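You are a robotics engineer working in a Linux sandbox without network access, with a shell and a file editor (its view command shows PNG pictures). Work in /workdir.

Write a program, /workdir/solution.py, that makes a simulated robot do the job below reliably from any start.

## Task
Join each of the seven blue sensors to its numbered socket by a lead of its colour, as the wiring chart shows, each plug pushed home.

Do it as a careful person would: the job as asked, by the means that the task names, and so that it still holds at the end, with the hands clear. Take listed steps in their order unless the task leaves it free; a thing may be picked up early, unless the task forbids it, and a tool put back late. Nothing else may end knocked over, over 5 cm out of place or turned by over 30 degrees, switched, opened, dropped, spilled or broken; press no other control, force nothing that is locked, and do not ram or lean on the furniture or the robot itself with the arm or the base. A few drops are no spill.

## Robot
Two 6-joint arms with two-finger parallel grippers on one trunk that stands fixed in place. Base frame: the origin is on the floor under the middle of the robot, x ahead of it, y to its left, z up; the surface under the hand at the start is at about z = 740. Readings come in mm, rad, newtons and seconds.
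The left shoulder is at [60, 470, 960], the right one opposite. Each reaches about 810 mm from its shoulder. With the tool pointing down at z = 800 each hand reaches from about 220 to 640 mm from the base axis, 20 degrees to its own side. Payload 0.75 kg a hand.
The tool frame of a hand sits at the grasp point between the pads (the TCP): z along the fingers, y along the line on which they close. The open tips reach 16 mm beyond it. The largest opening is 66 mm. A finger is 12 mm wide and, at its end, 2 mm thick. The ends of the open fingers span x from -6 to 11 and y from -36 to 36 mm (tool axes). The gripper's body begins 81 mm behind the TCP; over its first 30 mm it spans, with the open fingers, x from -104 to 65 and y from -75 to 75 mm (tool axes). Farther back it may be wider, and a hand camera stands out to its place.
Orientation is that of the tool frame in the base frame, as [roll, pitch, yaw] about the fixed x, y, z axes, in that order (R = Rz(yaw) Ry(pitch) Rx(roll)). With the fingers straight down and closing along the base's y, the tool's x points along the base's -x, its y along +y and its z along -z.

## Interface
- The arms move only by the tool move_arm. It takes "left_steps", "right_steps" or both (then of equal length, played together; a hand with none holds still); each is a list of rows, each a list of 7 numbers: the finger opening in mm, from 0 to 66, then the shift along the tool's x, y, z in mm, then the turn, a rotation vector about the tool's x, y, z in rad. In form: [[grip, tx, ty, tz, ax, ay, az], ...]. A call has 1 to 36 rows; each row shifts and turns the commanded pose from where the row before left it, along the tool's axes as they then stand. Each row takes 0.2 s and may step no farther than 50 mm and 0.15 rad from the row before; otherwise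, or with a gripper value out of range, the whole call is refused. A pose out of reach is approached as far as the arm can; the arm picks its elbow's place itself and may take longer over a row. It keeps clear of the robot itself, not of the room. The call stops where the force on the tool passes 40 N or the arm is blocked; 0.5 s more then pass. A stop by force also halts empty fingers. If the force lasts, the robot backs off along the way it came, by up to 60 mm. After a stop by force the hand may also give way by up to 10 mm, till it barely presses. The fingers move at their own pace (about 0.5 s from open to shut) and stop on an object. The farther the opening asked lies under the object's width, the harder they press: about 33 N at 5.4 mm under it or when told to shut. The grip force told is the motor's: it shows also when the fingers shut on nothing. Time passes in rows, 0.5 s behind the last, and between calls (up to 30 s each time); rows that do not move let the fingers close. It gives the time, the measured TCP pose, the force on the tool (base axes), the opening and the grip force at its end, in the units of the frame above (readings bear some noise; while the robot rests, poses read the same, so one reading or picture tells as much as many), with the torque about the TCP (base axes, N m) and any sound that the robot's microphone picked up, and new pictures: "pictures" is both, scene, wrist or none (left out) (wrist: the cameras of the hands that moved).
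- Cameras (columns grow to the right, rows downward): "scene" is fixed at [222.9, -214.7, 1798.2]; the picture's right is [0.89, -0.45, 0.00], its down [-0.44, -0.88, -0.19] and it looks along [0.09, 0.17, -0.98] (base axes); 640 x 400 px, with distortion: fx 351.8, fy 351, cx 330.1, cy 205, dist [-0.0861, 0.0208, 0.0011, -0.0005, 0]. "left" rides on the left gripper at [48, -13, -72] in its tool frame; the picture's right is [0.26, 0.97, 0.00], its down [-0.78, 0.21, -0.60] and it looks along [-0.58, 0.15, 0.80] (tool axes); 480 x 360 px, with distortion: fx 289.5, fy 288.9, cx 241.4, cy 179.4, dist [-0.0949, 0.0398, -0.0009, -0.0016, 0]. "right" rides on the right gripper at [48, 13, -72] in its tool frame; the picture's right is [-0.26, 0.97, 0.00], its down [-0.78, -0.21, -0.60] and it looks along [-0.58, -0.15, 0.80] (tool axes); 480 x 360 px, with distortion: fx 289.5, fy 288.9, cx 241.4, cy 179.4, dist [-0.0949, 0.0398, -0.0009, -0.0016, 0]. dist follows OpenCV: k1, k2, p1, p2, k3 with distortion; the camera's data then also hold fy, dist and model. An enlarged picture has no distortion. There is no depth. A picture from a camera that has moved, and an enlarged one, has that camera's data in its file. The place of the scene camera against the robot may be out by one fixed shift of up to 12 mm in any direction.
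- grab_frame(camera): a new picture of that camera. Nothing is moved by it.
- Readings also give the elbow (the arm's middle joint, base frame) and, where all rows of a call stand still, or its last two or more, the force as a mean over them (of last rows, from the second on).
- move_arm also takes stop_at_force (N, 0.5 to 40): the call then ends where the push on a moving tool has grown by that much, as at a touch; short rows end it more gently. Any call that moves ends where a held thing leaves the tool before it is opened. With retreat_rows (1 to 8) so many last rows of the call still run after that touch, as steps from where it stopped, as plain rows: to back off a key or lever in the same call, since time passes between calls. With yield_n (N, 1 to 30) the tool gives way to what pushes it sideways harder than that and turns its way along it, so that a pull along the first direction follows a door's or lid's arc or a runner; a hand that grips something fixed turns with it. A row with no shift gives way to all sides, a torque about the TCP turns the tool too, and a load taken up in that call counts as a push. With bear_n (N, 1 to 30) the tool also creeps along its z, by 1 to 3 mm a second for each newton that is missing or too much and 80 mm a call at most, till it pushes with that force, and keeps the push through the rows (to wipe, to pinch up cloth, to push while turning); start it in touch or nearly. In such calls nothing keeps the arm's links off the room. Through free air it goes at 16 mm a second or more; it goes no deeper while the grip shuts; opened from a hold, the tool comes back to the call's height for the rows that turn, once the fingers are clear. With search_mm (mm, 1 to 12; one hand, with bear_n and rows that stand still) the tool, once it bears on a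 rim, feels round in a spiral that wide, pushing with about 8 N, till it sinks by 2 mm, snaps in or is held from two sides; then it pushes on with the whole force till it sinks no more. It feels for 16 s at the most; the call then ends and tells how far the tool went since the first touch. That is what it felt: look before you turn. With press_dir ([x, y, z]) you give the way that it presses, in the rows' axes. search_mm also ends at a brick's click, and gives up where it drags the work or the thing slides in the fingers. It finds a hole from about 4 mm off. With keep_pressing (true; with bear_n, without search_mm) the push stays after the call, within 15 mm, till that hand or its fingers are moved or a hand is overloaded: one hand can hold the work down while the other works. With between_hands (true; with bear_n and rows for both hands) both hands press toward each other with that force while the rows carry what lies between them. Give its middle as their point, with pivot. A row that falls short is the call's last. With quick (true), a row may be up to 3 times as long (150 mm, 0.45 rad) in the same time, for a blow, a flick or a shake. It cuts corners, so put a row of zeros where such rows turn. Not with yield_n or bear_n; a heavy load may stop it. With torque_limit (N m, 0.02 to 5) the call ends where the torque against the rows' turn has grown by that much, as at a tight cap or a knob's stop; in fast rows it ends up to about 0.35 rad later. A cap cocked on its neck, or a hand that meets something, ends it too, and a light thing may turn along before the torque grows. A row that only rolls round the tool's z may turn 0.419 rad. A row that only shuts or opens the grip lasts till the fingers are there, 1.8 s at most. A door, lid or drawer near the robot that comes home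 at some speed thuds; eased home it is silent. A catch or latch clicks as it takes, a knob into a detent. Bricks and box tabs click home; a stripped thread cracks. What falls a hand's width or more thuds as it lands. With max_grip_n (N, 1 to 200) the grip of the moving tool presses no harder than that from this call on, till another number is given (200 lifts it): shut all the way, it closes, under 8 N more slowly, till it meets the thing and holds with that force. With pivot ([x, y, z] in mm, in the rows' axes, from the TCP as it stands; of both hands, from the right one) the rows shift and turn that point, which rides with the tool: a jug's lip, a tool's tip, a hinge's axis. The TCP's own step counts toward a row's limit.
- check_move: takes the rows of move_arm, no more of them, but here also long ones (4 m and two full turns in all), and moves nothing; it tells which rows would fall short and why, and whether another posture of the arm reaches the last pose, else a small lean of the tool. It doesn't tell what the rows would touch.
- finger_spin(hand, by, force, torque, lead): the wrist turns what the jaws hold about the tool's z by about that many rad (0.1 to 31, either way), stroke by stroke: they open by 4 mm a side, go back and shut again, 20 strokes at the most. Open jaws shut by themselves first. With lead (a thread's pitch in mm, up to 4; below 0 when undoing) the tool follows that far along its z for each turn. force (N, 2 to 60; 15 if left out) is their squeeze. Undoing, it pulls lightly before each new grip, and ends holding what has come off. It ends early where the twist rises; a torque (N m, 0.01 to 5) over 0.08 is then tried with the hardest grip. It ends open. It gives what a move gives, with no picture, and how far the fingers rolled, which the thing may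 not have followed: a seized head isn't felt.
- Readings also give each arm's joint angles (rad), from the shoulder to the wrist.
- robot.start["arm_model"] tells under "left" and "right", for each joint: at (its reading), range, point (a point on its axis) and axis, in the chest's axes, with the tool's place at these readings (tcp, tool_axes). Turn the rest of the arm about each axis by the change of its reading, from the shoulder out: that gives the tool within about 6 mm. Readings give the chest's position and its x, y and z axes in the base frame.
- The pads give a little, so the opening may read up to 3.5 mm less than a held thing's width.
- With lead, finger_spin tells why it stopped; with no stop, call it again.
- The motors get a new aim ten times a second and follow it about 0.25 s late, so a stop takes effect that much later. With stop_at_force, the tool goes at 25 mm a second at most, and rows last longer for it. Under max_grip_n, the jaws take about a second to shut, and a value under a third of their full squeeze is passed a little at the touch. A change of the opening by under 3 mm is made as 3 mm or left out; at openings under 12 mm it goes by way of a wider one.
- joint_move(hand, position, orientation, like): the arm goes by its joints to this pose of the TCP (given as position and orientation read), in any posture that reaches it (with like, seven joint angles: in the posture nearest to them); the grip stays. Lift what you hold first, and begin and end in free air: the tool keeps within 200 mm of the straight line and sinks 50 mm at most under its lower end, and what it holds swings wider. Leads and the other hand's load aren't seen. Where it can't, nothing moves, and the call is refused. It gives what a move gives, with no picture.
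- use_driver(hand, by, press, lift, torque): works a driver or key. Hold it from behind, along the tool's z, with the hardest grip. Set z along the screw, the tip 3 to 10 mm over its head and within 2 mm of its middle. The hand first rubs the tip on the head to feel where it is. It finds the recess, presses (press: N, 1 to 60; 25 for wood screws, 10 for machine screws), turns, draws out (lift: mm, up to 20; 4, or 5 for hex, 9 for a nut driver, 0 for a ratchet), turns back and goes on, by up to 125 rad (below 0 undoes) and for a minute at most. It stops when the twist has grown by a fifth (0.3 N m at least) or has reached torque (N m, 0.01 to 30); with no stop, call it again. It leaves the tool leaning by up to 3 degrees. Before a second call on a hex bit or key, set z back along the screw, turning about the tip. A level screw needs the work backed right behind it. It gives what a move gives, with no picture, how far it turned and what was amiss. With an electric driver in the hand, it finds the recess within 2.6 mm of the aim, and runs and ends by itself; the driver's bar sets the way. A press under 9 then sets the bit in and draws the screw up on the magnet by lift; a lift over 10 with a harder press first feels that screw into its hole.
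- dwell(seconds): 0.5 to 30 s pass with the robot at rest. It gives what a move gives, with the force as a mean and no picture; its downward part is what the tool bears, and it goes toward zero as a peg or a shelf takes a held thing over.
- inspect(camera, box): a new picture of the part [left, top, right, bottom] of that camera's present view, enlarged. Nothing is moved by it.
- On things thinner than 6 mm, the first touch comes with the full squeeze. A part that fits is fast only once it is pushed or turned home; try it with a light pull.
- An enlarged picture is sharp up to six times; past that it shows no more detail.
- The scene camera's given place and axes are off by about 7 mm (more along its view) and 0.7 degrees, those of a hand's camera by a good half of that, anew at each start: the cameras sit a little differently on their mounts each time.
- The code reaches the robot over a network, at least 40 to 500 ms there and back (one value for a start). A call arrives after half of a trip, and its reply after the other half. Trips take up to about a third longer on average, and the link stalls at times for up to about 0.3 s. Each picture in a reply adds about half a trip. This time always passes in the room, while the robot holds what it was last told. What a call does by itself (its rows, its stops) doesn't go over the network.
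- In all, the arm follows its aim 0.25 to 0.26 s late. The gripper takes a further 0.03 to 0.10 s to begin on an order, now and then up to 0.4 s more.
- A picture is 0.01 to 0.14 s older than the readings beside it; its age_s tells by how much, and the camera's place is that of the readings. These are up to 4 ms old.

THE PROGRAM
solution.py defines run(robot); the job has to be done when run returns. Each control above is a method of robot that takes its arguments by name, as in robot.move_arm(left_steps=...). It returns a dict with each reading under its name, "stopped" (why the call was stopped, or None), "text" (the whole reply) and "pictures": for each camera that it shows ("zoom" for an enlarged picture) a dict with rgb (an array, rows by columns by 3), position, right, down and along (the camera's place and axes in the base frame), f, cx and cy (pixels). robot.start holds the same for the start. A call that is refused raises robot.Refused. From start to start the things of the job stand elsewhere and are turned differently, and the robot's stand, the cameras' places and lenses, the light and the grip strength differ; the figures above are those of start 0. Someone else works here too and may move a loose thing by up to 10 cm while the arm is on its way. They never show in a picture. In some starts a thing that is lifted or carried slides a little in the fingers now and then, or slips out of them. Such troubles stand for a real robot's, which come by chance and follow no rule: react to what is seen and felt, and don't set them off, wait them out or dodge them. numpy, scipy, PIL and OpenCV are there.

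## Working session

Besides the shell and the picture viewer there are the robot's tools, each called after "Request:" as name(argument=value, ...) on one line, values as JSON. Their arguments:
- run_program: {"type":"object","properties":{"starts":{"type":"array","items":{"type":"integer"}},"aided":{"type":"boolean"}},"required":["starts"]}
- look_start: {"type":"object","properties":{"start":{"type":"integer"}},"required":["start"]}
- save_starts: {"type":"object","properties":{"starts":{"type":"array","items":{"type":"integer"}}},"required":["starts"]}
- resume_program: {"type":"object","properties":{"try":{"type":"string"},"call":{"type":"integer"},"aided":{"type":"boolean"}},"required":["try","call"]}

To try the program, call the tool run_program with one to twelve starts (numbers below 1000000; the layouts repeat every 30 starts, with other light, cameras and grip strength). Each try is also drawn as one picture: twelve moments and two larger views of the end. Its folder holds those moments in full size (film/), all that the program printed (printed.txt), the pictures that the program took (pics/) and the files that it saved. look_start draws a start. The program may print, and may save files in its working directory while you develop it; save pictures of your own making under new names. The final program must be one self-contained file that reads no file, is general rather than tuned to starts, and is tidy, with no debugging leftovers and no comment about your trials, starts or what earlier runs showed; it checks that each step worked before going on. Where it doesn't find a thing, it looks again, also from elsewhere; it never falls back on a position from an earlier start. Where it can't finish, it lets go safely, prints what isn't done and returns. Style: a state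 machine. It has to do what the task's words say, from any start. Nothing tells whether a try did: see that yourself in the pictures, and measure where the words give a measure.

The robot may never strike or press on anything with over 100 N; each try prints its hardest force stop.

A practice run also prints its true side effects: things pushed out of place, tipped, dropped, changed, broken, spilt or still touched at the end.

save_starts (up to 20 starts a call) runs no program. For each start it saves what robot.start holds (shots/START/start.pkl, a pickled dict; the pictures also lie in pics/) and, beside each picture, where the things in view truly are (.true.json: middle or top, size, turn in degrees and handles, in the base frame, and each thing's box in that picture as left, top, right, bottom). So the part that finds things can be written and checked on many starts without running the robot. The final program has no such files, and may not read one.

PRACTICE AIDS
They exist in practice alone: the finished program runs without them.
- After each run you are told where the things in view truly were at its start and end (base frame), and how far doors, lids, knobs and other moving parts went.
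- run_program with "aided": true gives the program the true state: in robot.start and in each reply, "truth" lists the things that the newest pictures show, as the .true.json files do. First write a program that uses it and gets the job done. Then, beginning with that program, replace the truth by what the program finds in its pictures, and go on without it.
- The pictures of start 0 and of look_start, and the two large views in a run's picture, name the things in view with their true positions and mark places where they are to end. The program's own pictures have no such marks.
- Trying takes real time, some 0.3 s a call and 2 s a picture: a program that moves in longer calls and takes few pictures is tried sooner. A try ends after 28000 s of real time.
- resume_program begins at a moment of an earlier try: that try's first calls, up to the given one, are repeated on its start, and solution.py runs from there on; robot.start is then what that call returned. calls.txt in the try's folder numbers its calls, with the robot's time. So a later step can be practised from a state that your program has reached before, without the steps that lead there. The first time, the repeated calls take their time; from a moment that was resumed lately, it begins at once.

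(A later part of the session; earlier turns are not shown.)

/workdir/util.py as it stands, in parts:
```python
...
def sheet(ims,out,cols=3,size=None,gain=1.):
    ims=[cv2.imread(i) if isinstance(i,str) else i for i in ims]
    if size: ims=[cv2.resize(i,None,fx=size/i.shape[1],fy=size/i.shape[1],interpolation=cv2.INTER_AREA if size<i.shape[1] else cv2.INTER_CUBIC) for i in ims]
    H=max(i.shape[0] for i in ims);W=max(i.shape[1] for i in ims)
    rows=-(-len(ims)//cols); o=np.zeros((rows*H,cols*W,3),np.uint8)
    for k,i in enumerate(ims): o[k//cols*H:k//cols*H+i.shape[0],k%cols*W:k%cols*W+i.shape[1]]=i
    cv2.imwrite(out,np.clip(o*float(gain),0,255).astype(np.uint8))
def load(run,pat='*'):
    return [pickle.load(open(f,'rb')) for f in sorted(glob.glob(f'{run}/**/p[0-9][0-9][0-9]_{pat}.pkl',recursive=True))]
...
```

```bash
cd /workdir; mkdir -p src; cat > src/a_geom.py <<'E'
import itertools
import time

import cv2
import numpy as np
from scipy import ndimage
from scipy.optimize import least_squares, linear_sum_assignment
from scipy.spatial.transform import Rotation

HANDS = ("left", "right")
SIDE = {"left": -1, "right": 1}
UP = np.array([0.0, 0.0, 1.0])
TABLE = 740.0


def unit(v):
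    v = np.asarray(v, float)
    return v / np.linalg.norm(v, axis=-1, keepdims=True)


def turn(rotvec):
    return cv2.Rodrigues(np.asarray(rotvec, float))[0]


def turn_of(R):
    return Rotation.from_matrix(R).as_rotvec()


def rot(axis, a):
    c, s = np.cos(a), np.sin(a)
    if axis == 0:
        return np.array([[1, 0, 0], [0, c, -s], [0, s, c]])
    if axis == 1:
        return np.array([[c, 0, s], [0, 1, 0], [-s, 0, c]])
    return np.array([[c, -s, 0], [s, c, 0], [0, 0, 1]])


def heading(azimuth):
    return np.array([np.cos(azimuth), np.sin(azimuth), 0.0])


def leaning(azimuth, lean, side=1):
    """Tool axes with the fingers leaning from straight down toward an azimuth.
    With side 1 the hand camera is on the underside, with -1 on the upper side."""
    h = heading(azimuth)
    z = np.sin(lean) * h - np.cos(lean) * UP
    x = -side * (np.cos(lean) * h + np.sin(lean) * UP)
    return np.stack([x, np.cross(z, x), z], 1)


# ---------------------------------------------------------------- arm kinematics

UPPER_ARM = np.array([60.0, 0.0, 300.0])
FOREARM = 300.0
HAND_LENGTH = 199.7
TOOL_AT_ZERO = np.array([[0, 0, 1.0], [0, 1, 0], [-1, 0, 0]])
JOINT_LOW = np.array([-3.054, -1.815, 0.3, -3.054, -1.833, -3.054])
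JOINT_HIGH = np.array([3.054, 1.222, 3.107, 3.054, 2.199, 3.054])


def shoulder(hand):
    return np.array([60.0, -470.0 * SIDE[hand], 960.0])


def forward(hand, q):
    s = SIDE[hand]
    upper = rot(2, s * q[0]) @ rot(1, q[1])
    fore = upper @ rot(1, q[2] - np.pi / 2)
    R = fore @ rot(0, s * q[3]) @ rot(1, q[4]) @ rot(0, s * q[5]) @ TOOL_AT_ZERO
    return shoulder(hand) + upper @ UPPER_ARM + fore[:, 0] * FOREARM + R[:, 2] * HAND_LENGTH, R


def inverse(hand, p, R, bend=1):
    """Joint angles for a tool pose (bend: sign of the wrist's pitch), or None."""
    s = SIDE[hand]
    w = p - R[:, 2] * HAND_LENGTH - shoulder(hand)
    length, crook = np.linalg.norm(UPPER_ARM), np.arctan2(UPPER_ARM[0], UPPER_ARM[2])
    c = (w @ w - length ** 2 - FOREARM ** 2) / (2 * length * FOREARM)
    if abs(c) > 1:
        return None
    e = np.arccos(c)
    waist = np.arctan2(w[1], w[0])
    lift = np.arctan2(np.hypot(w[0], w[1]), w[2]) - crook - np.arctan2(
        FOREARM * np.sin(e), length + FOREARM * np.cos(e))
    M = (rot(2, waist) @ rot(1, lift + e + crook - np.pi / 2)).T @ R @ TOOL_AT_ZERO.T
    return np.array([s * waist, lift, e + crook, s * np.arctan2(bend * M[1, 0], -bend * M[2, 0]),
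                     bend * np.arccos(np.clip(M[0, 0], -1, 1)),
                     s * np.arctan2(bend * M[0, 1], bend * M[0, 2])])


# ---------------------------------------------------------------- cameras

class View:
    """A picture with its camera: place p and axes R (right, down, along as columns)."""

    def __init__(self, picture):
        self.rgb = np.asarray(picture["rgb"])
        self.p = np.array(picture["position"], float)
        u, _, v = np.linalg.svd(np.stack([picture[k] for k in ("right", "down", "along")], 1))
        self.R = u @ v
        self.f = np.array([picture["f"], picture.get("fy", picture["f"])], float)
        self.c = np.array([picture["cx"], picture["cy"]], float)
        dist = picture.get("dist")
        self.dist = np.zeros(5) if dist is None else np.array(dist, float)
        self.size = np.array(self.rgb.shape[1::-1])

    def project(self, points, pose=None):
        p, R = pose or (self.p, self.R)
        d = (np.asarray(points, float) - p) @ R
        z = np.maximum(d[..., 2], 1.0)
        x, y = np.clip(d[..., 0] / z, -3, 3), np.clip(d[..., 1] / z, -3, 3)
        k1, k2, p1, p2, _ = self.dist
        r2 = np.minimum(x * x + y * y, 2.0)
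        g = 1 + k1 * r2 + k2 * r2 * r2
        return np.stack([x * g + 2 * p1 * x * y + p2 * (r2 + 2 * x * x),
                         y * g + p1 * (r2 + 2 * y * y) + 2 * p2 * x * y], -1) * self.f + self.c

    def rays(self, pixels):
        n = (np.asarray(pixels, float).reshape(-1, 1, 2) - self.c) / self.f
        n = cv2.undistortPointsIter(n, np.eye(3), self.dist, None, None, (3, 20, 1e-8))[:, 0]
        return np.c_[n, np.ones(len(n))] @ self.R.T

    def on_level(self, pixels, z):
        d = self.rays(pixels)
        return self.p + d * ((z - self.p[2]) / d[:, 2])[:, None]

    def inside(self, pixels, margin=0):
        return ((pixels >= margin) & (pixels <= self.size - 1 - margin)).all(-1)

    def sample(self, points, image=None):
        return sample(self.rgb if image is None else image, self.project(points))


def sample(image, pixels):
    """Bilinear samples of an image at an array of pixel positions."""
    flat = np.asarray(pixels, np.float32).reshape(-1, 2)
    grid = np.zeros((-(-len(flat) // 512) * 512, 2), np.float32)
    grid[:len(flat)] = flat
    out = cv2.remap(image, grid.reshape(-1, 512, 2), None, cv2.INTER_LINEAR,
                    borderMode=cv2.BORDER_REPLICATE)
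    return out.reshape(len(grid), -1)[:len(flat)].reshape(pixels.shape[:-1] + image.shape[2:])


def nudged(pose, d):
    """A pose shifted by d[:3] and turned about its own place by d[3:]."""
    return pose[0] + d[:3], turn(d[3:]) @ pose[1]


def pose_change(a, b):
    return np.r_[b[0] - a[0], turn_of(b[1] @ a[1].T)]
E
cat > src/b_panel.py <<'E'


# ---------------------------------------------------------------- the panel

PITCH, ROW_GAP = 44.0, 115.0
SOCKET_TOP, SENSOR_TOP = TABLE + 38.0, TABLE + 52.0
# Holes 0-6 are the sockets and 7-13 the sensors, each from left to right, about the panel's middle.
HOLES = np.array([[(r - 0.5) * ROW_GAP, (3 - k) * PITCH, (SOCKET_TOP, SENSOR_TOP)[r]]
                  for r in (0, 1) for k in range(7)])


class Panel:
    def __init__(self, middle, yaw):
        self.p, self.R, self.yaw = np.array([middle[0], middle[1], 0.0]), rot(2, yaw), yaw
        self.holes = self.world(HOLES)

    def world(self, points):
        return np.asarray(points, float) @ self.R.T + self.p

    def local(self, points):
        return (np.asarray(points, float) - self.p) @ self.R


def dark_spots(view):
    """Middles of the dark elliptical spots in a picture."""
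    grey = cv2.GaussianBlur(view.rgb.astype(np.float32).mean(2), (0, 0), 0.6)
    spots = []
    for level in range(10, 100, 3):
        _, labels, stats, middles = cv2.connectedComponentsWithStats(
            (grey < level).astype(np.uint8), connectivity=4)
        for k in np.nonzero((stats[:, 4] > 20) & (stats[:, 4] < 1500))[0]:
            x, y, w, h, area = stats[k]
            if not view.inside(np.array([[x, y], [x + w, y + h]]), 2).all():
                continue
            m = cv2.moments((labels[y:y + h, x:x + w] == k).astype(np.uint8), True)
            low, high = np.linalg.eigvalsh([[m["mu20"], m["mu11"]], [m["mu11"], m["mu02"]]]) / area
            if high < 6 * low and area > 0.97 * 4 * np.pi * np.sqrt(low * high):
                spots.append((area, middles[k]))
    kept = []
    for _, spot in sorted(spots, key=lambda s: -s[0]):
        if all(np.linalg.norm(spot - other) > 5 for other in kept):
            kept.append(spot)
    return np.array(kept).reshape(-1, 2)


def blueness(rgb):
    r, g, b = np.moveaxis(rgb.astype(np.float32), -1, 0)
    return (b > 1.9 * r + 12) & (b > 1.4 * g)


def match_panel(view):
    """The panel that best explains the dark spots, with the pixels of its holes (NaN: unseen)."""
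    spots = dark_spots(view)
    if len(spots) < 8:
        return None
    levels = [view.on_level(spots, z)[:, :2] for z in (SOCKET_TOP, SENSOR_TOP)]
    blue = cv2.blur(blueness(view.rgb).astype(np.float32), (3, 3))
    best = None
    for a, b in itertools.permutations(levels[1], 2):
        if abs(np.linalg.norm(a - b) - PITCH) > 6 or a[1] <= b[1]:
            continue
        yaw = np.arctan2(b[0] - a[0], a[1] - b[1])
        for k in range(7, 14):
            model = HOLES @ rot(2, yaw).T
            model = model[:, :2] - model[k, :2] + a
            for _ in range(3):
                gaps = np.vstack([np.linalg.norm(model[7 * r:7 * r + 7, None] - levels[r], axis=2)
                                  for r in (0, 1)])
                near, good = gaps.argmin(1), gaps.min(1) < 9
                found = np.array([levels[i // 7][j] for i, j in enumerate(near)])
                if good.sum() < 3:
                    break
                A = cv2.estimateAffinePartial2D(HOLES[good, :2], found[good], ransacReprojThreshold=50)[0]
                model = HOLES[:, :2] @ A[:, :2].T + A[:, 2]
            else:
                panel = Panel(A[:, 2], np.arctan2(A[1, 0], A[0, 0]))
                score = good.sum() + view.sample(panel.holes[7:] + panel.R[:, 0] * 11, blue).sum() / 2
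                if best is None or score > best[0]:
                    best = score, panel, np.where(good[:, None], spots[near], np.nan)
    if best is None or best[0] < 11:
        return None
    return best[1:]


def fit_pose(view, spread, points, pixels, normals=None, noise=0.3, start=None):
    """Robust correction of a camera's pose from image points (or edge points with their
    normals), under a prior covariance. Returns it with its covariance and the residuals."""
    prior, pose = np.linalg.inv(spread), (view.p, view.R)
    d = np.zeros(6) if start is None else start.copy()
    steps = np.diag([0.01] * 3 + [1e-5] * 3)

    def residual(x):
        r = view.project(points, nudged(pose, x)) - pixels
        return r.ravel() if normals is None else (r * normals).sum(1)

    for round_ in range(8):
        r = residual(d)
        J = np.stack([(residual(d + s) - r) / s.sum() for s in steps], 1)
        scale = max(2.5 * noise, np.median(abs(r)) * (3 if round_ < 5 else 0))
        w = 1 / (1 + (r / scale) ** 2) ** 2 / noise ** 2
        H = prior + J.T @ (J * w[:, None])
        d -= np.linalg.solve(H, prior @ d + J.T @ (w * r))
    return d, np.linalg.inv(H), residual(d)


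class Calibration:
    """Kalman filter for what the readings don't tell. The world is tied to the panel; the state
    is the base's place in it, and for each arm six joint offsets and its camera's mounting."""

    ARM = np.r_[np.radians([0.5, 0.5, 0.7, 2.2, 2.2, 2.8]), [3.5] * 3, np.radians([0.35] * 3)]
    BASE = np.r_[12.0, 12.0, 2.5, np.radians([0.15, 0.15, 0.8])]
    PLAY = np.r_[[0.6] * 3, np.radians([0.2] * 3)]

    def __init__(self):
        self.x = np.zeros(30)
        self.P = np.diag(np.r_[self.BASE, self.ARM, self.ARM] ** 2)

    def part(self, hand, x=None):
        x = self.x if x is None else x
        return x[:6], x[6 + 12 * HANDS.index(hand):][:12]

    def tool(self, hand, q, x=None):
        """True tool pose at these joint readings."""
        base, arm = self.part(hand, x)
        p, R = forward(hand, q + arm[:6])
        B = turn(base[3:])
        return B @ (p - BENCH_MIDDLE) + BENCH_MIDDLE + base[:3], B @ R

    def joints(self, hand, p, R, bend=1):
        """Joint readings at which the tool has this true pose, or None."""
        base, arm = self.part(hand)
        B = turn(base[3:])
        q = inverse(hand, B.T @ (p - base[:3] - BENCH_MIDDLE) + BENCH_MIDDLE, B.T @ R, bend)
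        return None if q is None else q - arm[:6]

    def camera(self, hand, q, mount, x=None):
        arm = self.part(hand, x)[1]
        p, R = self.tool(hand, q, x)
        at, axes = nudged(mount, arm[6:])
        return p + R @ at, R @ axes

    def spread(self, hand, q, mount):
        pose = self.camera(hand, q, mount)
        J = np.stack([pose_change(pose, self.camera(hand, q, mount, self.x + s)) / 1e-4
                      for s in 1e-4 * np.eye(30)], 1)
        return J, J @ self.P @ J.T + np.diag(self.PLAY ** 2)

    def learn(self, J, spread, d, left_over):
        gain = self.P @ J.T @ np.linalg.inv(spread)
        self.x = self.x + gain @ d
        self.P = self.P - gain @ (spread - left_over) @ gain.T
        self.P = (self.P + self.P.T) / 2


BENCH_MIDDLE = np.array([450.0, 0.0, TABLE])
E
cat > src/x_rig.py <<'E'

import pickle
np.set_printoptions(precision=2,suppress=True,linewidth=200)
LOG=open('log.txt','w')
def log(*a): print(*a,file=LOG,flush=True)
class Rig:
    def __init__(s,robot):
        s.r=robot; s.last=dict(robot.start); s.n=0; s.cal=Calibration()
        s.grip={h:66. for h in HANDS}; s.cmd={h:s.read(h) for h in HANDS}; s.mount={}
        for h in HANDS:
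            v=View(robot.start['pictures'][h]); p,R=s.read(h); s.mount[h]=(R.T@(v.p-p),R.T@v.R)
        s.scene=View(robot.start['pictures']['scene'])
    def read(s,h): return np.array(s.last[h+'_position'],float),Rotation.from_euler('xyz',s.last[h+'_orientation']).as_matrix()
    def q(s,h):
        q=np.delete(s.last[h+'_joint angles'],2); r=inverse(h,*s.read(h),np.sign(q[4]))
        return r if r is not None and abs(r-q).max()<.02 else q
    def true(s,h): return s.cal.tool(h,s.q(h))
    def rows(s,h,p,R,step=40,tn=.13):
        p0,R0=s.cmd[h]; w=turn_of(R0.T@R); n=max(1,int(np.ceil(max(np.linalg.norm(p-p0)/step,np.linalg.norm(w)/tn))))
        out=[];Rc=R0
        for i in range(n):
            out.append([float(v) for v in (s.grip[h],*(Rc.T@(p-p0)/n),*(w/n))]); Rc=Rc@turn(w/n)
        s.cmd[h]=(p,R); return out
    def play(s,h,rows,**kw):
        for i in range(0,len(rows),36):
            r=s.r.move_arm(**{h+'_steps':rows[i:i+36]},**kw); s.last.update(r)
            extra=[l for l in r['text'].split('\n') if not l.startswith(('left','right','chest','clock'))]
            if r['stopped'] or extra: log('STOP',r['stopped'],extra)
            if r['stopped']: break
        log(h,r['clock'],s.true(h)[0],'lag',pose_change(s.cmd[h],s.read(h))*[1,1,1,57,57,57],'F',r[h+'_contact_force'],'gap',r[h+'_finger_gap'],r[h+'_grip_force'],'q',s.q(h))
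        return r
    def go(s,h,p,R,grip=None,step=40,dither=False,**kw):
        if grip is not None: s.grip[h]=grip
        q=s.cal.joints(h,np.array(p,float),R); rows=s.rows(h,*forward(h,q),step=step)
        if dither:
            for a in np.linspace(1,0,9)*(-1)**np.arange(9): rows+=s.rows(h,*forward(h,q+a*np.array([8,-22,14,10,10,10])*1e-3))
        return s.play(h,rows,**kw)
    def pic(s,cam,box=None,name=None):
        r=s.r.grab_frame(camera=cam) if box is None else s.r.inspect(camera=cam,box=[int(b) for b in box])
        c=r['pictures'][cam if box is None else 'zoom']; v=View(c); s.n+=1
        if cam=='scene': v.p,v.R=s.scene.p,s.scene.R
        else:
            p,R=s.mount[cam]; Rt=v.R@R.T; q=inverse(cam,v.p-Rt@p,Rt,np.sign(s.q(cam)[4])); v.q=q
            v.p,v.R=s.cal.camera(cam,q,s.mount[cam]); v.tool=s.cal.tool(cam,q)
        pickle.dump((name,cam,v.__dict__,s.panel.__dict__ if hasattr(s,'panel') else None),open(f'p{s.n:03d}_{name}.pkl','wb'))
        return v
    def zoom(s,P,w,name):
        u,v=s.scene.project(P); W,H=s.scene.size; hh=w*H/W
        u=np.clip(u,w/2,W-w/2); v=np.clip(v,hh/2,H-hh/2)
        return s.pic('scene',[u-w/2,v-hh/2,u+w/2,v+hh/2],name=name)
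    def setup(s):
        s.go('left',[330,600,1100],leaning(0,0)); s.go('right',[330,-600,1100],leaning(0,0))
        v=s.pic('scene',name='all'); P=v.on_level(np.argwhere(blueness(v.rgb))[:,::-1],SENSOR_TOP); P=P[(P[:,0]<680)&(P[:,0]>400)&(abs(P[:,1])<330)]
        C=(np.percentile(P,3,axis=0)+np.percentile(P,97,axis=0))/2+[-45,0,0]
        v=s.zoom(C,150,'z'); s.panel,px=match_panel(v); ok=np.isfinite(px[:,0])
        d,_,r=fit_pose(v,np.diag(np.r_[6,6,10,.01,.01,.01]**2),s.panel.holes[ok],px[ok]); s.scene.p,s.scene.R=nudged((v.p,v.R),d); log('panel',s.panel.p,s.panel.yaw,ok.sum(),d,r.std())
    def calibrate(s,h):
        sg=-SIDE[h]; C=s.panel.world([0,0,785])
        for az,tl,dist in ((-15,5,320),(-45,10,250),(-90,25,250),(15,30,220),(-40,40,200)):
            R=leaning(np.radians(az*sg),np.radians(tl)); p,A=s.mount[h]; cam=C-R@unit(A@[0,-.33,1])*dist
            while (q:=inverse(h,cam-R@p,R)) is None or q[2]<.4: cam=cam+[0,sg*10,0]
            s.go(h,cam-R@p,R); v=s.pic(h,name='cal'); m=match_panel(v)
            if m is None: log('no match'); continue
            ok=np.isfinite(m[1][:,0]); J,S=s.cal.spread(h,v.q,s.mount[h]); d,L,r=fit_pose(v,S,s.panel.holes[ok],m[1][ok])
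            log('cal',ok.sum(),d*[1,1,1,57,57,57],r.std(),'chi',d@np.linalg.solve(S,d))
            if d@np.linalg.solve(S,d)<40: s.cal.learn(J,S,d,L)
        log(s.cal.x*np.r_[1,1,1,[57]*9,1,1,1,[57]*9,1,1,1,[57]*3])
E
cat > e5.py <<'E'
def run(robot):
    g=Rig(robot); g.setup(); h='right'; g.calibrate(h)
    a=np.radians(35)
    def pick(c,az):
        d=heading(az); R=leaning(az+np.pi,-a); P=np.array([*c,747.3])-g.cal.x[:3]*[-1,-1,0]-d*6
        T=P-R@[2.5,0,8]
        g.go(h,T+[0,0,100],R,grip=32); g.go(h,T+[0,0,30],R,dither=True); g.pic(h,name='pre')
        g.go(h,T,R,dither=True); g.pic(h,name='pre')
        g.go(h,T,R,grip=0); g.play(h,[[0,0,0,0,0,0,0]]*2); g.pic(h,name='held')
        g.go(h,T+[0,0,100],R); g.pic(h,name='held'); g.zoom(T,220,'s')
        return R.T@(P+d*31.5-T),R.T@d
    def insert(k,az,tip):
        R=leaning(az,np.pi/2-a); T=g.panel.holes[k]-R@tip
        g.go(h,T+[0,0,70],R); g.go(h,T+[0,0,6],R,dither=True); g.pic(h,name='ins'); g.zoom(T,220,'s')
        g.play(h,[[0,0,0,0,0,0,0]]*3,bear_n=20,search_mm=5,press_dir=list(R.T@-UP)); g.pic(h,name='ins')
        g.play(h,[[24,0,0,0,0,0,0]]*3); g.grip[h]=24; g.cmd[h]=g.read(h); g.pic(h,name='ins')
        g.go(h,T-R[:,2]*70,R); g.pic(h,name='ins'); g.go(h,T-R[:,2]*70+[0,0,100],R)
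        g.go(h,[330,-500,1000],leaning(0,0)); g.zoom(T,220,'s')
    tip,ax=pick([343,-329],np.radians(118)); insert(13,np.radians(70),tip)
E
cat src/a_geom.py src/b_panel.py src/x_rig.py e5.py > solution.py
```

```text
(no output)
```

Request:
run_program(starts=[0])

```text
start 0: the program ran to its end; ended at 77 s after 38 calls; force stops 0; side effects: none; picture: runs/009_start0/film.png
truly, at the start (base frame, mm): yellow sensor lead middle [324.0, 121.0, 743.0]; yellow plug middle [277.0, 15.0, 747.0], turned -15.0 degrees; yellow plug middle [316.0, 5.0, 747.0], turned 167.0 degrees; yellow sensor lead middle [401.0, -426.0, 743.0]; yellow plug middle [343.0, -329.0, 747.0], turned -152.0 degrees; yellow plug middle [378.0, -310.0, 747.0], turned 28.0 degrees; orange sensor lead middle [298.0, 254.0, 743.0]; orange plug middle [273.0, 141.0, 747.0], turned -4.0 degrees; orange plug middle [313.0, 139.0, 747.0], turned 178.0 degrees; black sensor lead middle [471.0, -478.0, 743.0]; black plug middle [412.0, -378.0, 747.0], turned -160.0 degrees; black plug middle [449.0, -364.0, 747.0], turned 21.0 degrees; orange sensor lead middle [400.0, 263.0, 743.0]; orange plug middle [450.0, 159.0, 747.0], turned 35.0 degrees; orange plug middle [483.0, 183.0, 747.0], turned -143.0 degrees; black sensor lead middle [570.0, 229.0, 743.0]
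truly, at the end (base frame, mm): yellow sensor lead middle [324.0, 121.0, 743.0]; yellow plug middle [277.0, 15.0, 747.0], turned -15.0 degrees; yellow plug middle [316.0, 5.0, 747.0], turned 167.0 degrees; yellow sensor lead middle [610.0, -259.0, 787.0]; yellow plug middle [510.0, -294.0, 755.0], turned -37.0 degrees; yellow plug middle [509.0, -279.0, 747.0], turned -73.0 degrees; orange sensor lead middle [298.0, 254.0, 743.0]; orange plug middle [273.0, 141.0, 747.0], turned -4.0 degrees; orange plug middle [313.0, 139.0, 747.0], turned 178.0 degrees; black sensor lead middle [471.0, -478.0, 743.0]; black plug middle [412.0, -378.0, 747.0], turned 28.0 degrees; black plug middle [449.0, -364.0, 747.0], turned 21.0 degrees; orange sensor lead middle [400.0, 263.0, 743.0]; orange plug middle [450.0, 159.0, 747.0], turned 35.0 degrees; orange plug middle [483.0, 183.0, 747.0], turned -143.0 degrees; black sensor lead middle [570.0, 229.0, 743.0]
```

```bash
cd /workdir; cat runs/009_start0/log.txt | sed 's/  */ /g'; cat > show.py <<'E'
import sys; from util import *
run=sorted(glob.glob('runs/'+sys.argv[1]+'*'))[-1]; pats=sys.argv[2].split(',')
fs=sorted(f for p in pats for f in glob.glob(f'{run}/p[0-9][0-9][0-9]*_{p}.pkl'))
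if len(sys.argv)>3: a,b=sys.argv[3].split(':'); fs=fs[int(a):int(b)]
ims=[]
for f in fs:
    im=pickle.load(open(f,'rb'))[2]['rgb'][:,:,::-1].copy(); im=cv2.resize(im,None,fx=480/im.shape[1],fy=480/im.shape[1],interpolation=cv2.INTER_AREA)
    cv2.putText(im,f.split('/')[-1][1:-4],(4,16),0,.5,(0,0,255),1); ims.append(im)
sheet(ims,'v/a.png',4,gain=1.4)
E
python3 show.py 009 pre,held,ins,s
```

```text
left 3.1 [ 327.5 598.1 1094.8] lag [-2.5 -1.9 -5.2 -0.77 0.11 -0.09] F [-5.5, -3.3, -6.2] gap 65.9 0.0 q [-0.45 -0.2 1.67 0.01 1.67 -0.45]
right 6.2 [ 326.2 -599.3 1095.7] lag [-3.8 0.7 -4.3 1.17 0.17 -0.26] F [-5.4, 1.3, -5.6] gap 65.9 0.1 q [-0.46 -0.2 1.67 0.02 1.68 -0.46]
panel [478.07 -94.89 0. ] -0.007777881982294339 13 [-0.47 1.05 4.06 -0. 0. -0. ] 0.050348590759844984
right 10.4 [ 406.1 -100.6 1010.8] lag [-1.54 -0.57 0.35 0.33 0.22 0.02] F [-7.9, -10.0, -5.9] gap 65.9 0.2 q [ 0.83 0.48 1.06 -0.04 1.53 0.57]
cal 13 [-6.17 13.93 -6.66 1.69 -1.35 -2.4 ] 0.09979529117960169 chi 3.5995872788613097
right 12.7 [ 433.97 -129.07 933.62] lag [ 1.01 0.22 -8.06 -0.66 0.93 -0.4 ] F [11.6, 9.1, -0.1] gap 65.9 0.0 q [ 0.71 0.45 1.35 0.02 1.22 -0.12]
cal 11 [-0.76 -0.6 -0.27 -0.21 0. 0.1 ] 0.09257593369376803 chi 0.5490570694286739
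right 15.3 [ 471.05 -190.49 924.59] lag [ 0.56 -0.67 2.57 0.26 -0.45 -0.54] F [-5.3, -2.5, 0.5] gap 65.9 0.1 q [ 0.42 0.42 1.5 0.46 1.11 -1.38]
cal 11 [ 0.7 -1.39 -1.01 0.03 0.03 0.29] 0.12638681752097805 chi 1.53983316551654
right 19.5 [397.38 -69.2 894.44] lag [-0.58 -1.12 1.33 0.33 0.05 0.08] F [-5.4, -10.1, 0.1] gap 65.9 0.0 q [ 1.04 0.55 1.41 -0.56 1.13 1.5 ]
cal 10 [-0.11 -0.09 0.07 0.15 -0.09 -0.09] 0.19910504831784542 chi 0.33711876690824005
right 22.3 [ 411.55 -145.72 861.31] lag [ 0.93 0.88 -4.74 -0.66 0.33 -0.02] F [7.3, 7.8, -4.2] gap 65.9 0.1 q [ 0.73 0.28 2.08 -0.24 0.14 0.23]
cal 8 [-0.33 -0.38 -0.54 0.13 -0.02 0.09] 0.15942515069338736 chi 0.847021609351245
[-6.41 6.39 -2.59 0.08 -0.03 -0.17 0. 0. 0. 0. 0. 0. 0. 0. 0. 0. 0. 0. 0.1 0.15 0.04 -0.34 -2.11 2.38 2.71 2.96 1.63 -0.15 -0.03 0.02]
right 26.9 [ 345.94 -330.78 856.32] lag [ 3.37 3. 3.86 0.78 -1.01 0.21] F [-0.1, 0.1, 1.8] gap 32.0 0.1 q [0.09 0.25 2.1 0.64 1.17 0.74]
right 29.8 [ 341.83 -330.09 783.72] lag [-0.65 3.69 1.38 0.81 0.18 -0.19] F [1.1, -0.8, -0.6] gap 32.0 0.1 q [0.09 0.45 2.13 0.72 1. 0.59]
right 32.8 [ 340.47 -329.49 754.12] lag [-2. 4.29 1.77 0.79 0.22 -0.14] F [-4.1, -0.6, 1.9] gap 32.0 0.0 q [0.09 0.54 2.12 0.76 0.94 0.52]
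right 34.2 [ 340.97 -329.59 753.92] lag [-1.5 4.19 1.57 0.75 0.19 -0.2 ] F [-4.8, -0.2, 1.7] gap 13.3 33.5 q [0.09 0.54 2.12 0.76 0.94 0.52]
right 35.3 [ 340.78 -329.59 754.03] lag [-1.7 4.19 1.67 0.7 0.16 -0.14] F [-5.3, -1.1, 0.9] gap 13.3 33.2 q [0.09 0.54 2.12 0.76 0.94 0.52]
right 36.9 [ 337.78 -330.38 847.92] lag [-4.63 3.4 -4.34 0.72 1.19 -0.34] F [-1.0, 0.0, -5.0] gap 13.3 33.0 q [0.09 0.27 2.12 0.65 1.16 0.74]
right 42.2 [ 529.32 -231.04 900.08] lag [-3.46 1.1 -0.05 0.07 0.49 -0.13] F [-8.7, -1.7, 1.5] gap 12.9 33.0 q [ 0.18 0.47 1.75 1.29 0.86 -1.97]
right 45.1 [ 531.2 -230.85 834.8 ] lag [-1.56 1.26 -1.28 0.46 0.65 -0.06] F [-2.7, -0.2, 1.1] gap 12.9 32.8 q [ 0.18 0.62 1.75 1.44 0.84 -2.18]
STOP None ['the right tool went since the first touch: [-2.4, -11.4, -4.8]']
right 64.0 [ 529.33 -241.05 817.16] lag [ -2.66 -8.94 -18.28 2.1 -1.3 0.03] F [-5.0, -1.6, 19.3] gap 13.3 33.3 q [ 0.15 0.66 1.78 1.53 0.87 -2.33]
right 70.9 [ 529.29 -241.05 817.03] lag [ -2.66 -8.94 -18.38 2.23 -1.46 -0.05] F [0.7, -0.5, -1.2] gap 24.2 0.8 q [ 0.15 0.66 1.78 1.53 0.87 -2.33]
right 72.4 [ 507.54 -290.06 842.55] lag [ -5.34 -3.92 -27.69 -1.76 2.42 -0.34] F [7.9, 0.4, -5.3] gap 24.2 0.1 q [ 0.06 0.52 1.88 1.33 0.9 -2.18]
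right 74.0 [ 508.46 -288.97 939.14] lag [ -4.45 -2.85 -30.94 -1.59 3.07 -0.63] F [0.4, 0.3, -6.0] gap 24.2 0.0 q [ 0.06 0.32 1.81 1.13 0.99 -1.85]
right 77.1 [ 326.72 -498.82 988.16] lag [ -3.28 1.01 -11.61 -0.87 2.2 0.01] F [2.9, -0.6, -2.2] gap 24.2 0.1 q [-0.11 -0.22 2.04 -0.01 1.39 -0.15]
```

View /workdir/v/a.png

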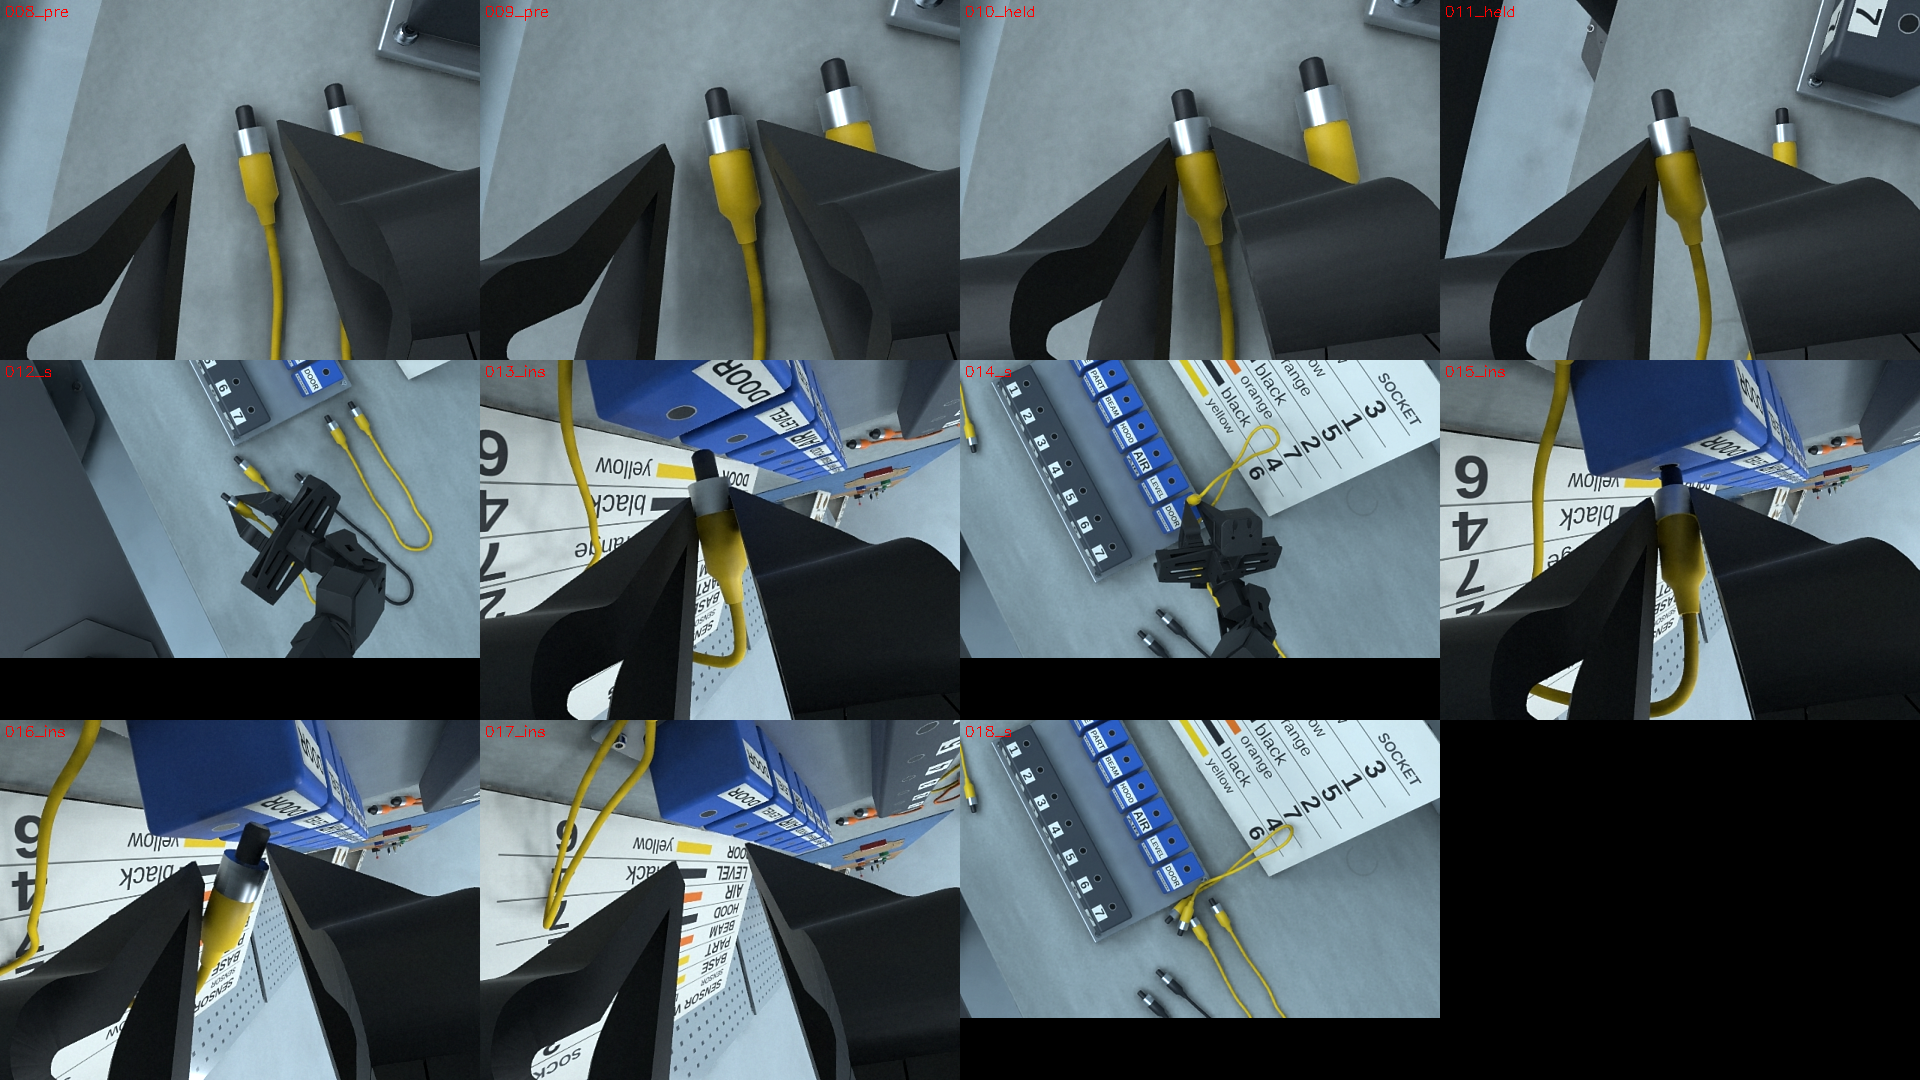

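View /workdir/runs/009_start0/film.png

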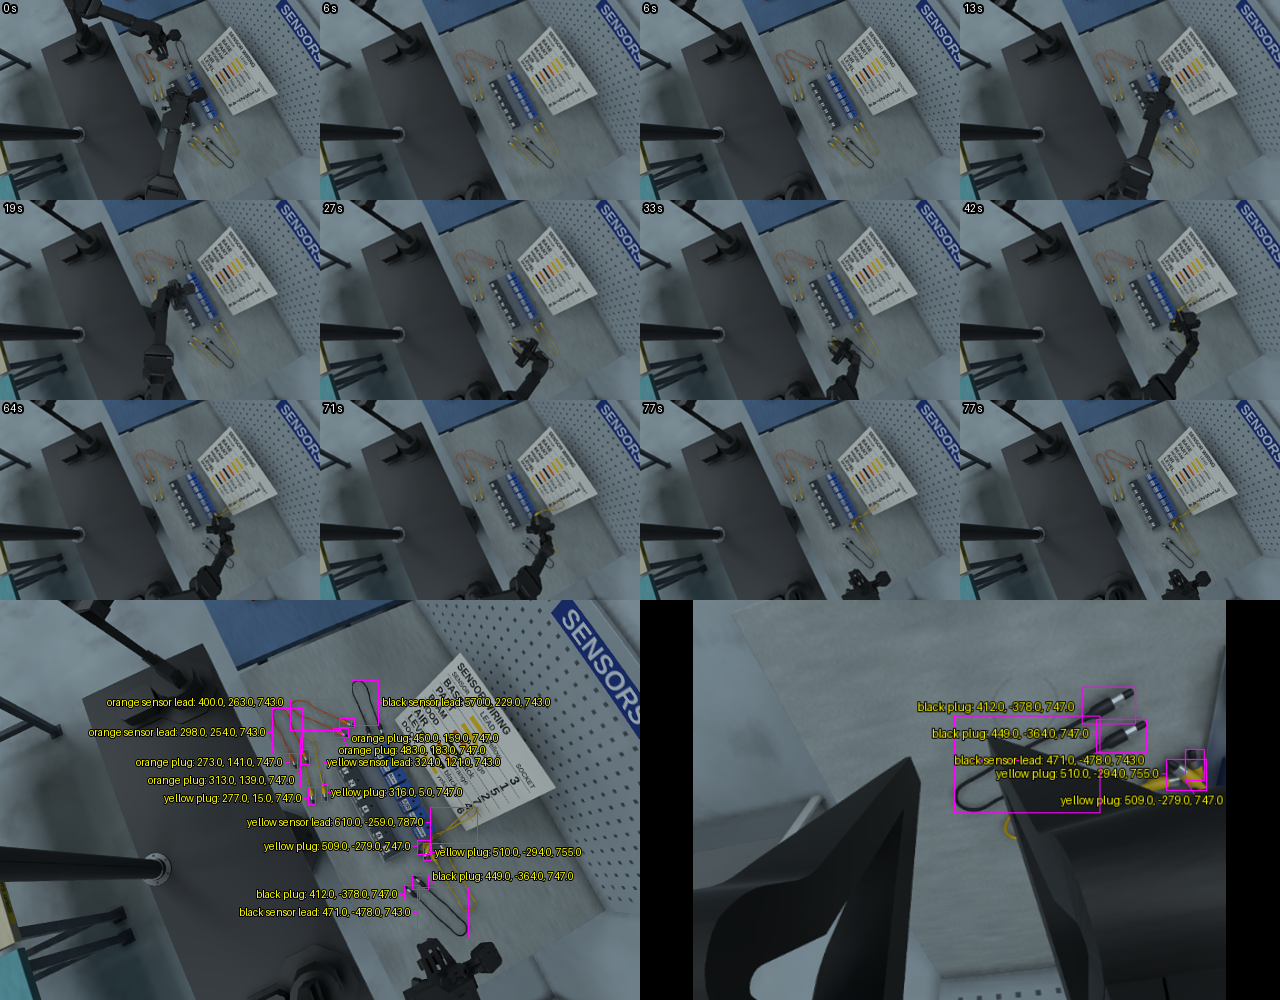

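```bash
cd /workdir; cat > dev.py <<'E'
import glob,pickle,sys,json
for _f in sorted(glob.glob('src/[a-w]_*.py')): exec(compile(open(_f).read(),_f,'exec'))
from util import sheet
np.set_printoptions(precision=2,suppress=True,linewidth=200)
def lv(f):
    t=pickle.load(open(f,'rb')); v=View.__new__(View); v.__dict__=t[2]; v.name=f.split('/')[-1][1:-4]; v.cam=t[1]
    if t[3] is not None: v.panel=Panel(t[3]['p'],t[3]['yaw'])
    return v
def views(run,*pats):
    run=sorted(glob.glob('runs/'+run+'*'))[-1]
    return [lv(f) for f in sorted(f for p in pats for f in glob.glob(f'{run}/p[0-9][0-9][0-9]*_{p}.pkl'))]
def canvas(v,k=2): return cv2.resize(v.rgb[:,:,::-1],None,fx=k,fy=k,interpolation=cv2.INTER_CUBIC)
def dots(im,px,k=2,col=(0,0,255),r=1):
    for u in np.reshape(px,(-1,2)):
        if np.isfinite(u).all() and abs(u).max()<5000: cv2.circle(im,tuple(((u+.5)*k*8-4).astype(int).tolist()),r*8,col,-1,cv2.LINE_AA,3)
E
cat > t1.py <<'E'
exec(open('dev.py').read())
V=views('009','ins','pre'); ims=[]
for v in (V[1],V[2]):
    im=canvas(v); t=np.linspace(0,6.28,20)
    for h in v.panel.holes: dots(im,v.project(h+5*np.c_[np.cos(t),np.sin(t),0*t]))
    p,R=v.tool; d=R@[np.cos(.611),0,np.sin(.611)]; P=p+R@[2.5,0,8]+31.5*d
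    dots(im,v.project(P-np.array([0,11,22,41,53])[:,None]*d),col=(0,255,0),r=3)
    dots(im,v.project(p+np.array([[x,y*(16 if v is V[1] else 6.7),16] for x in(-6,0,11) for y in(-1,1)])@R.T),col=(255,255,0),r=2)
    ims.append(im); print(P,v.p)
sheet(ims,'v/a.png',2,gain=1.4)
E
python3 t1.py
```

```text
[ 322.61 -295.31  749.9 ] [ 354.4  -322.52  842.1 ]
[ 532.84 -225.5   796.82] [ 486.85 -307.56  834.25]
```

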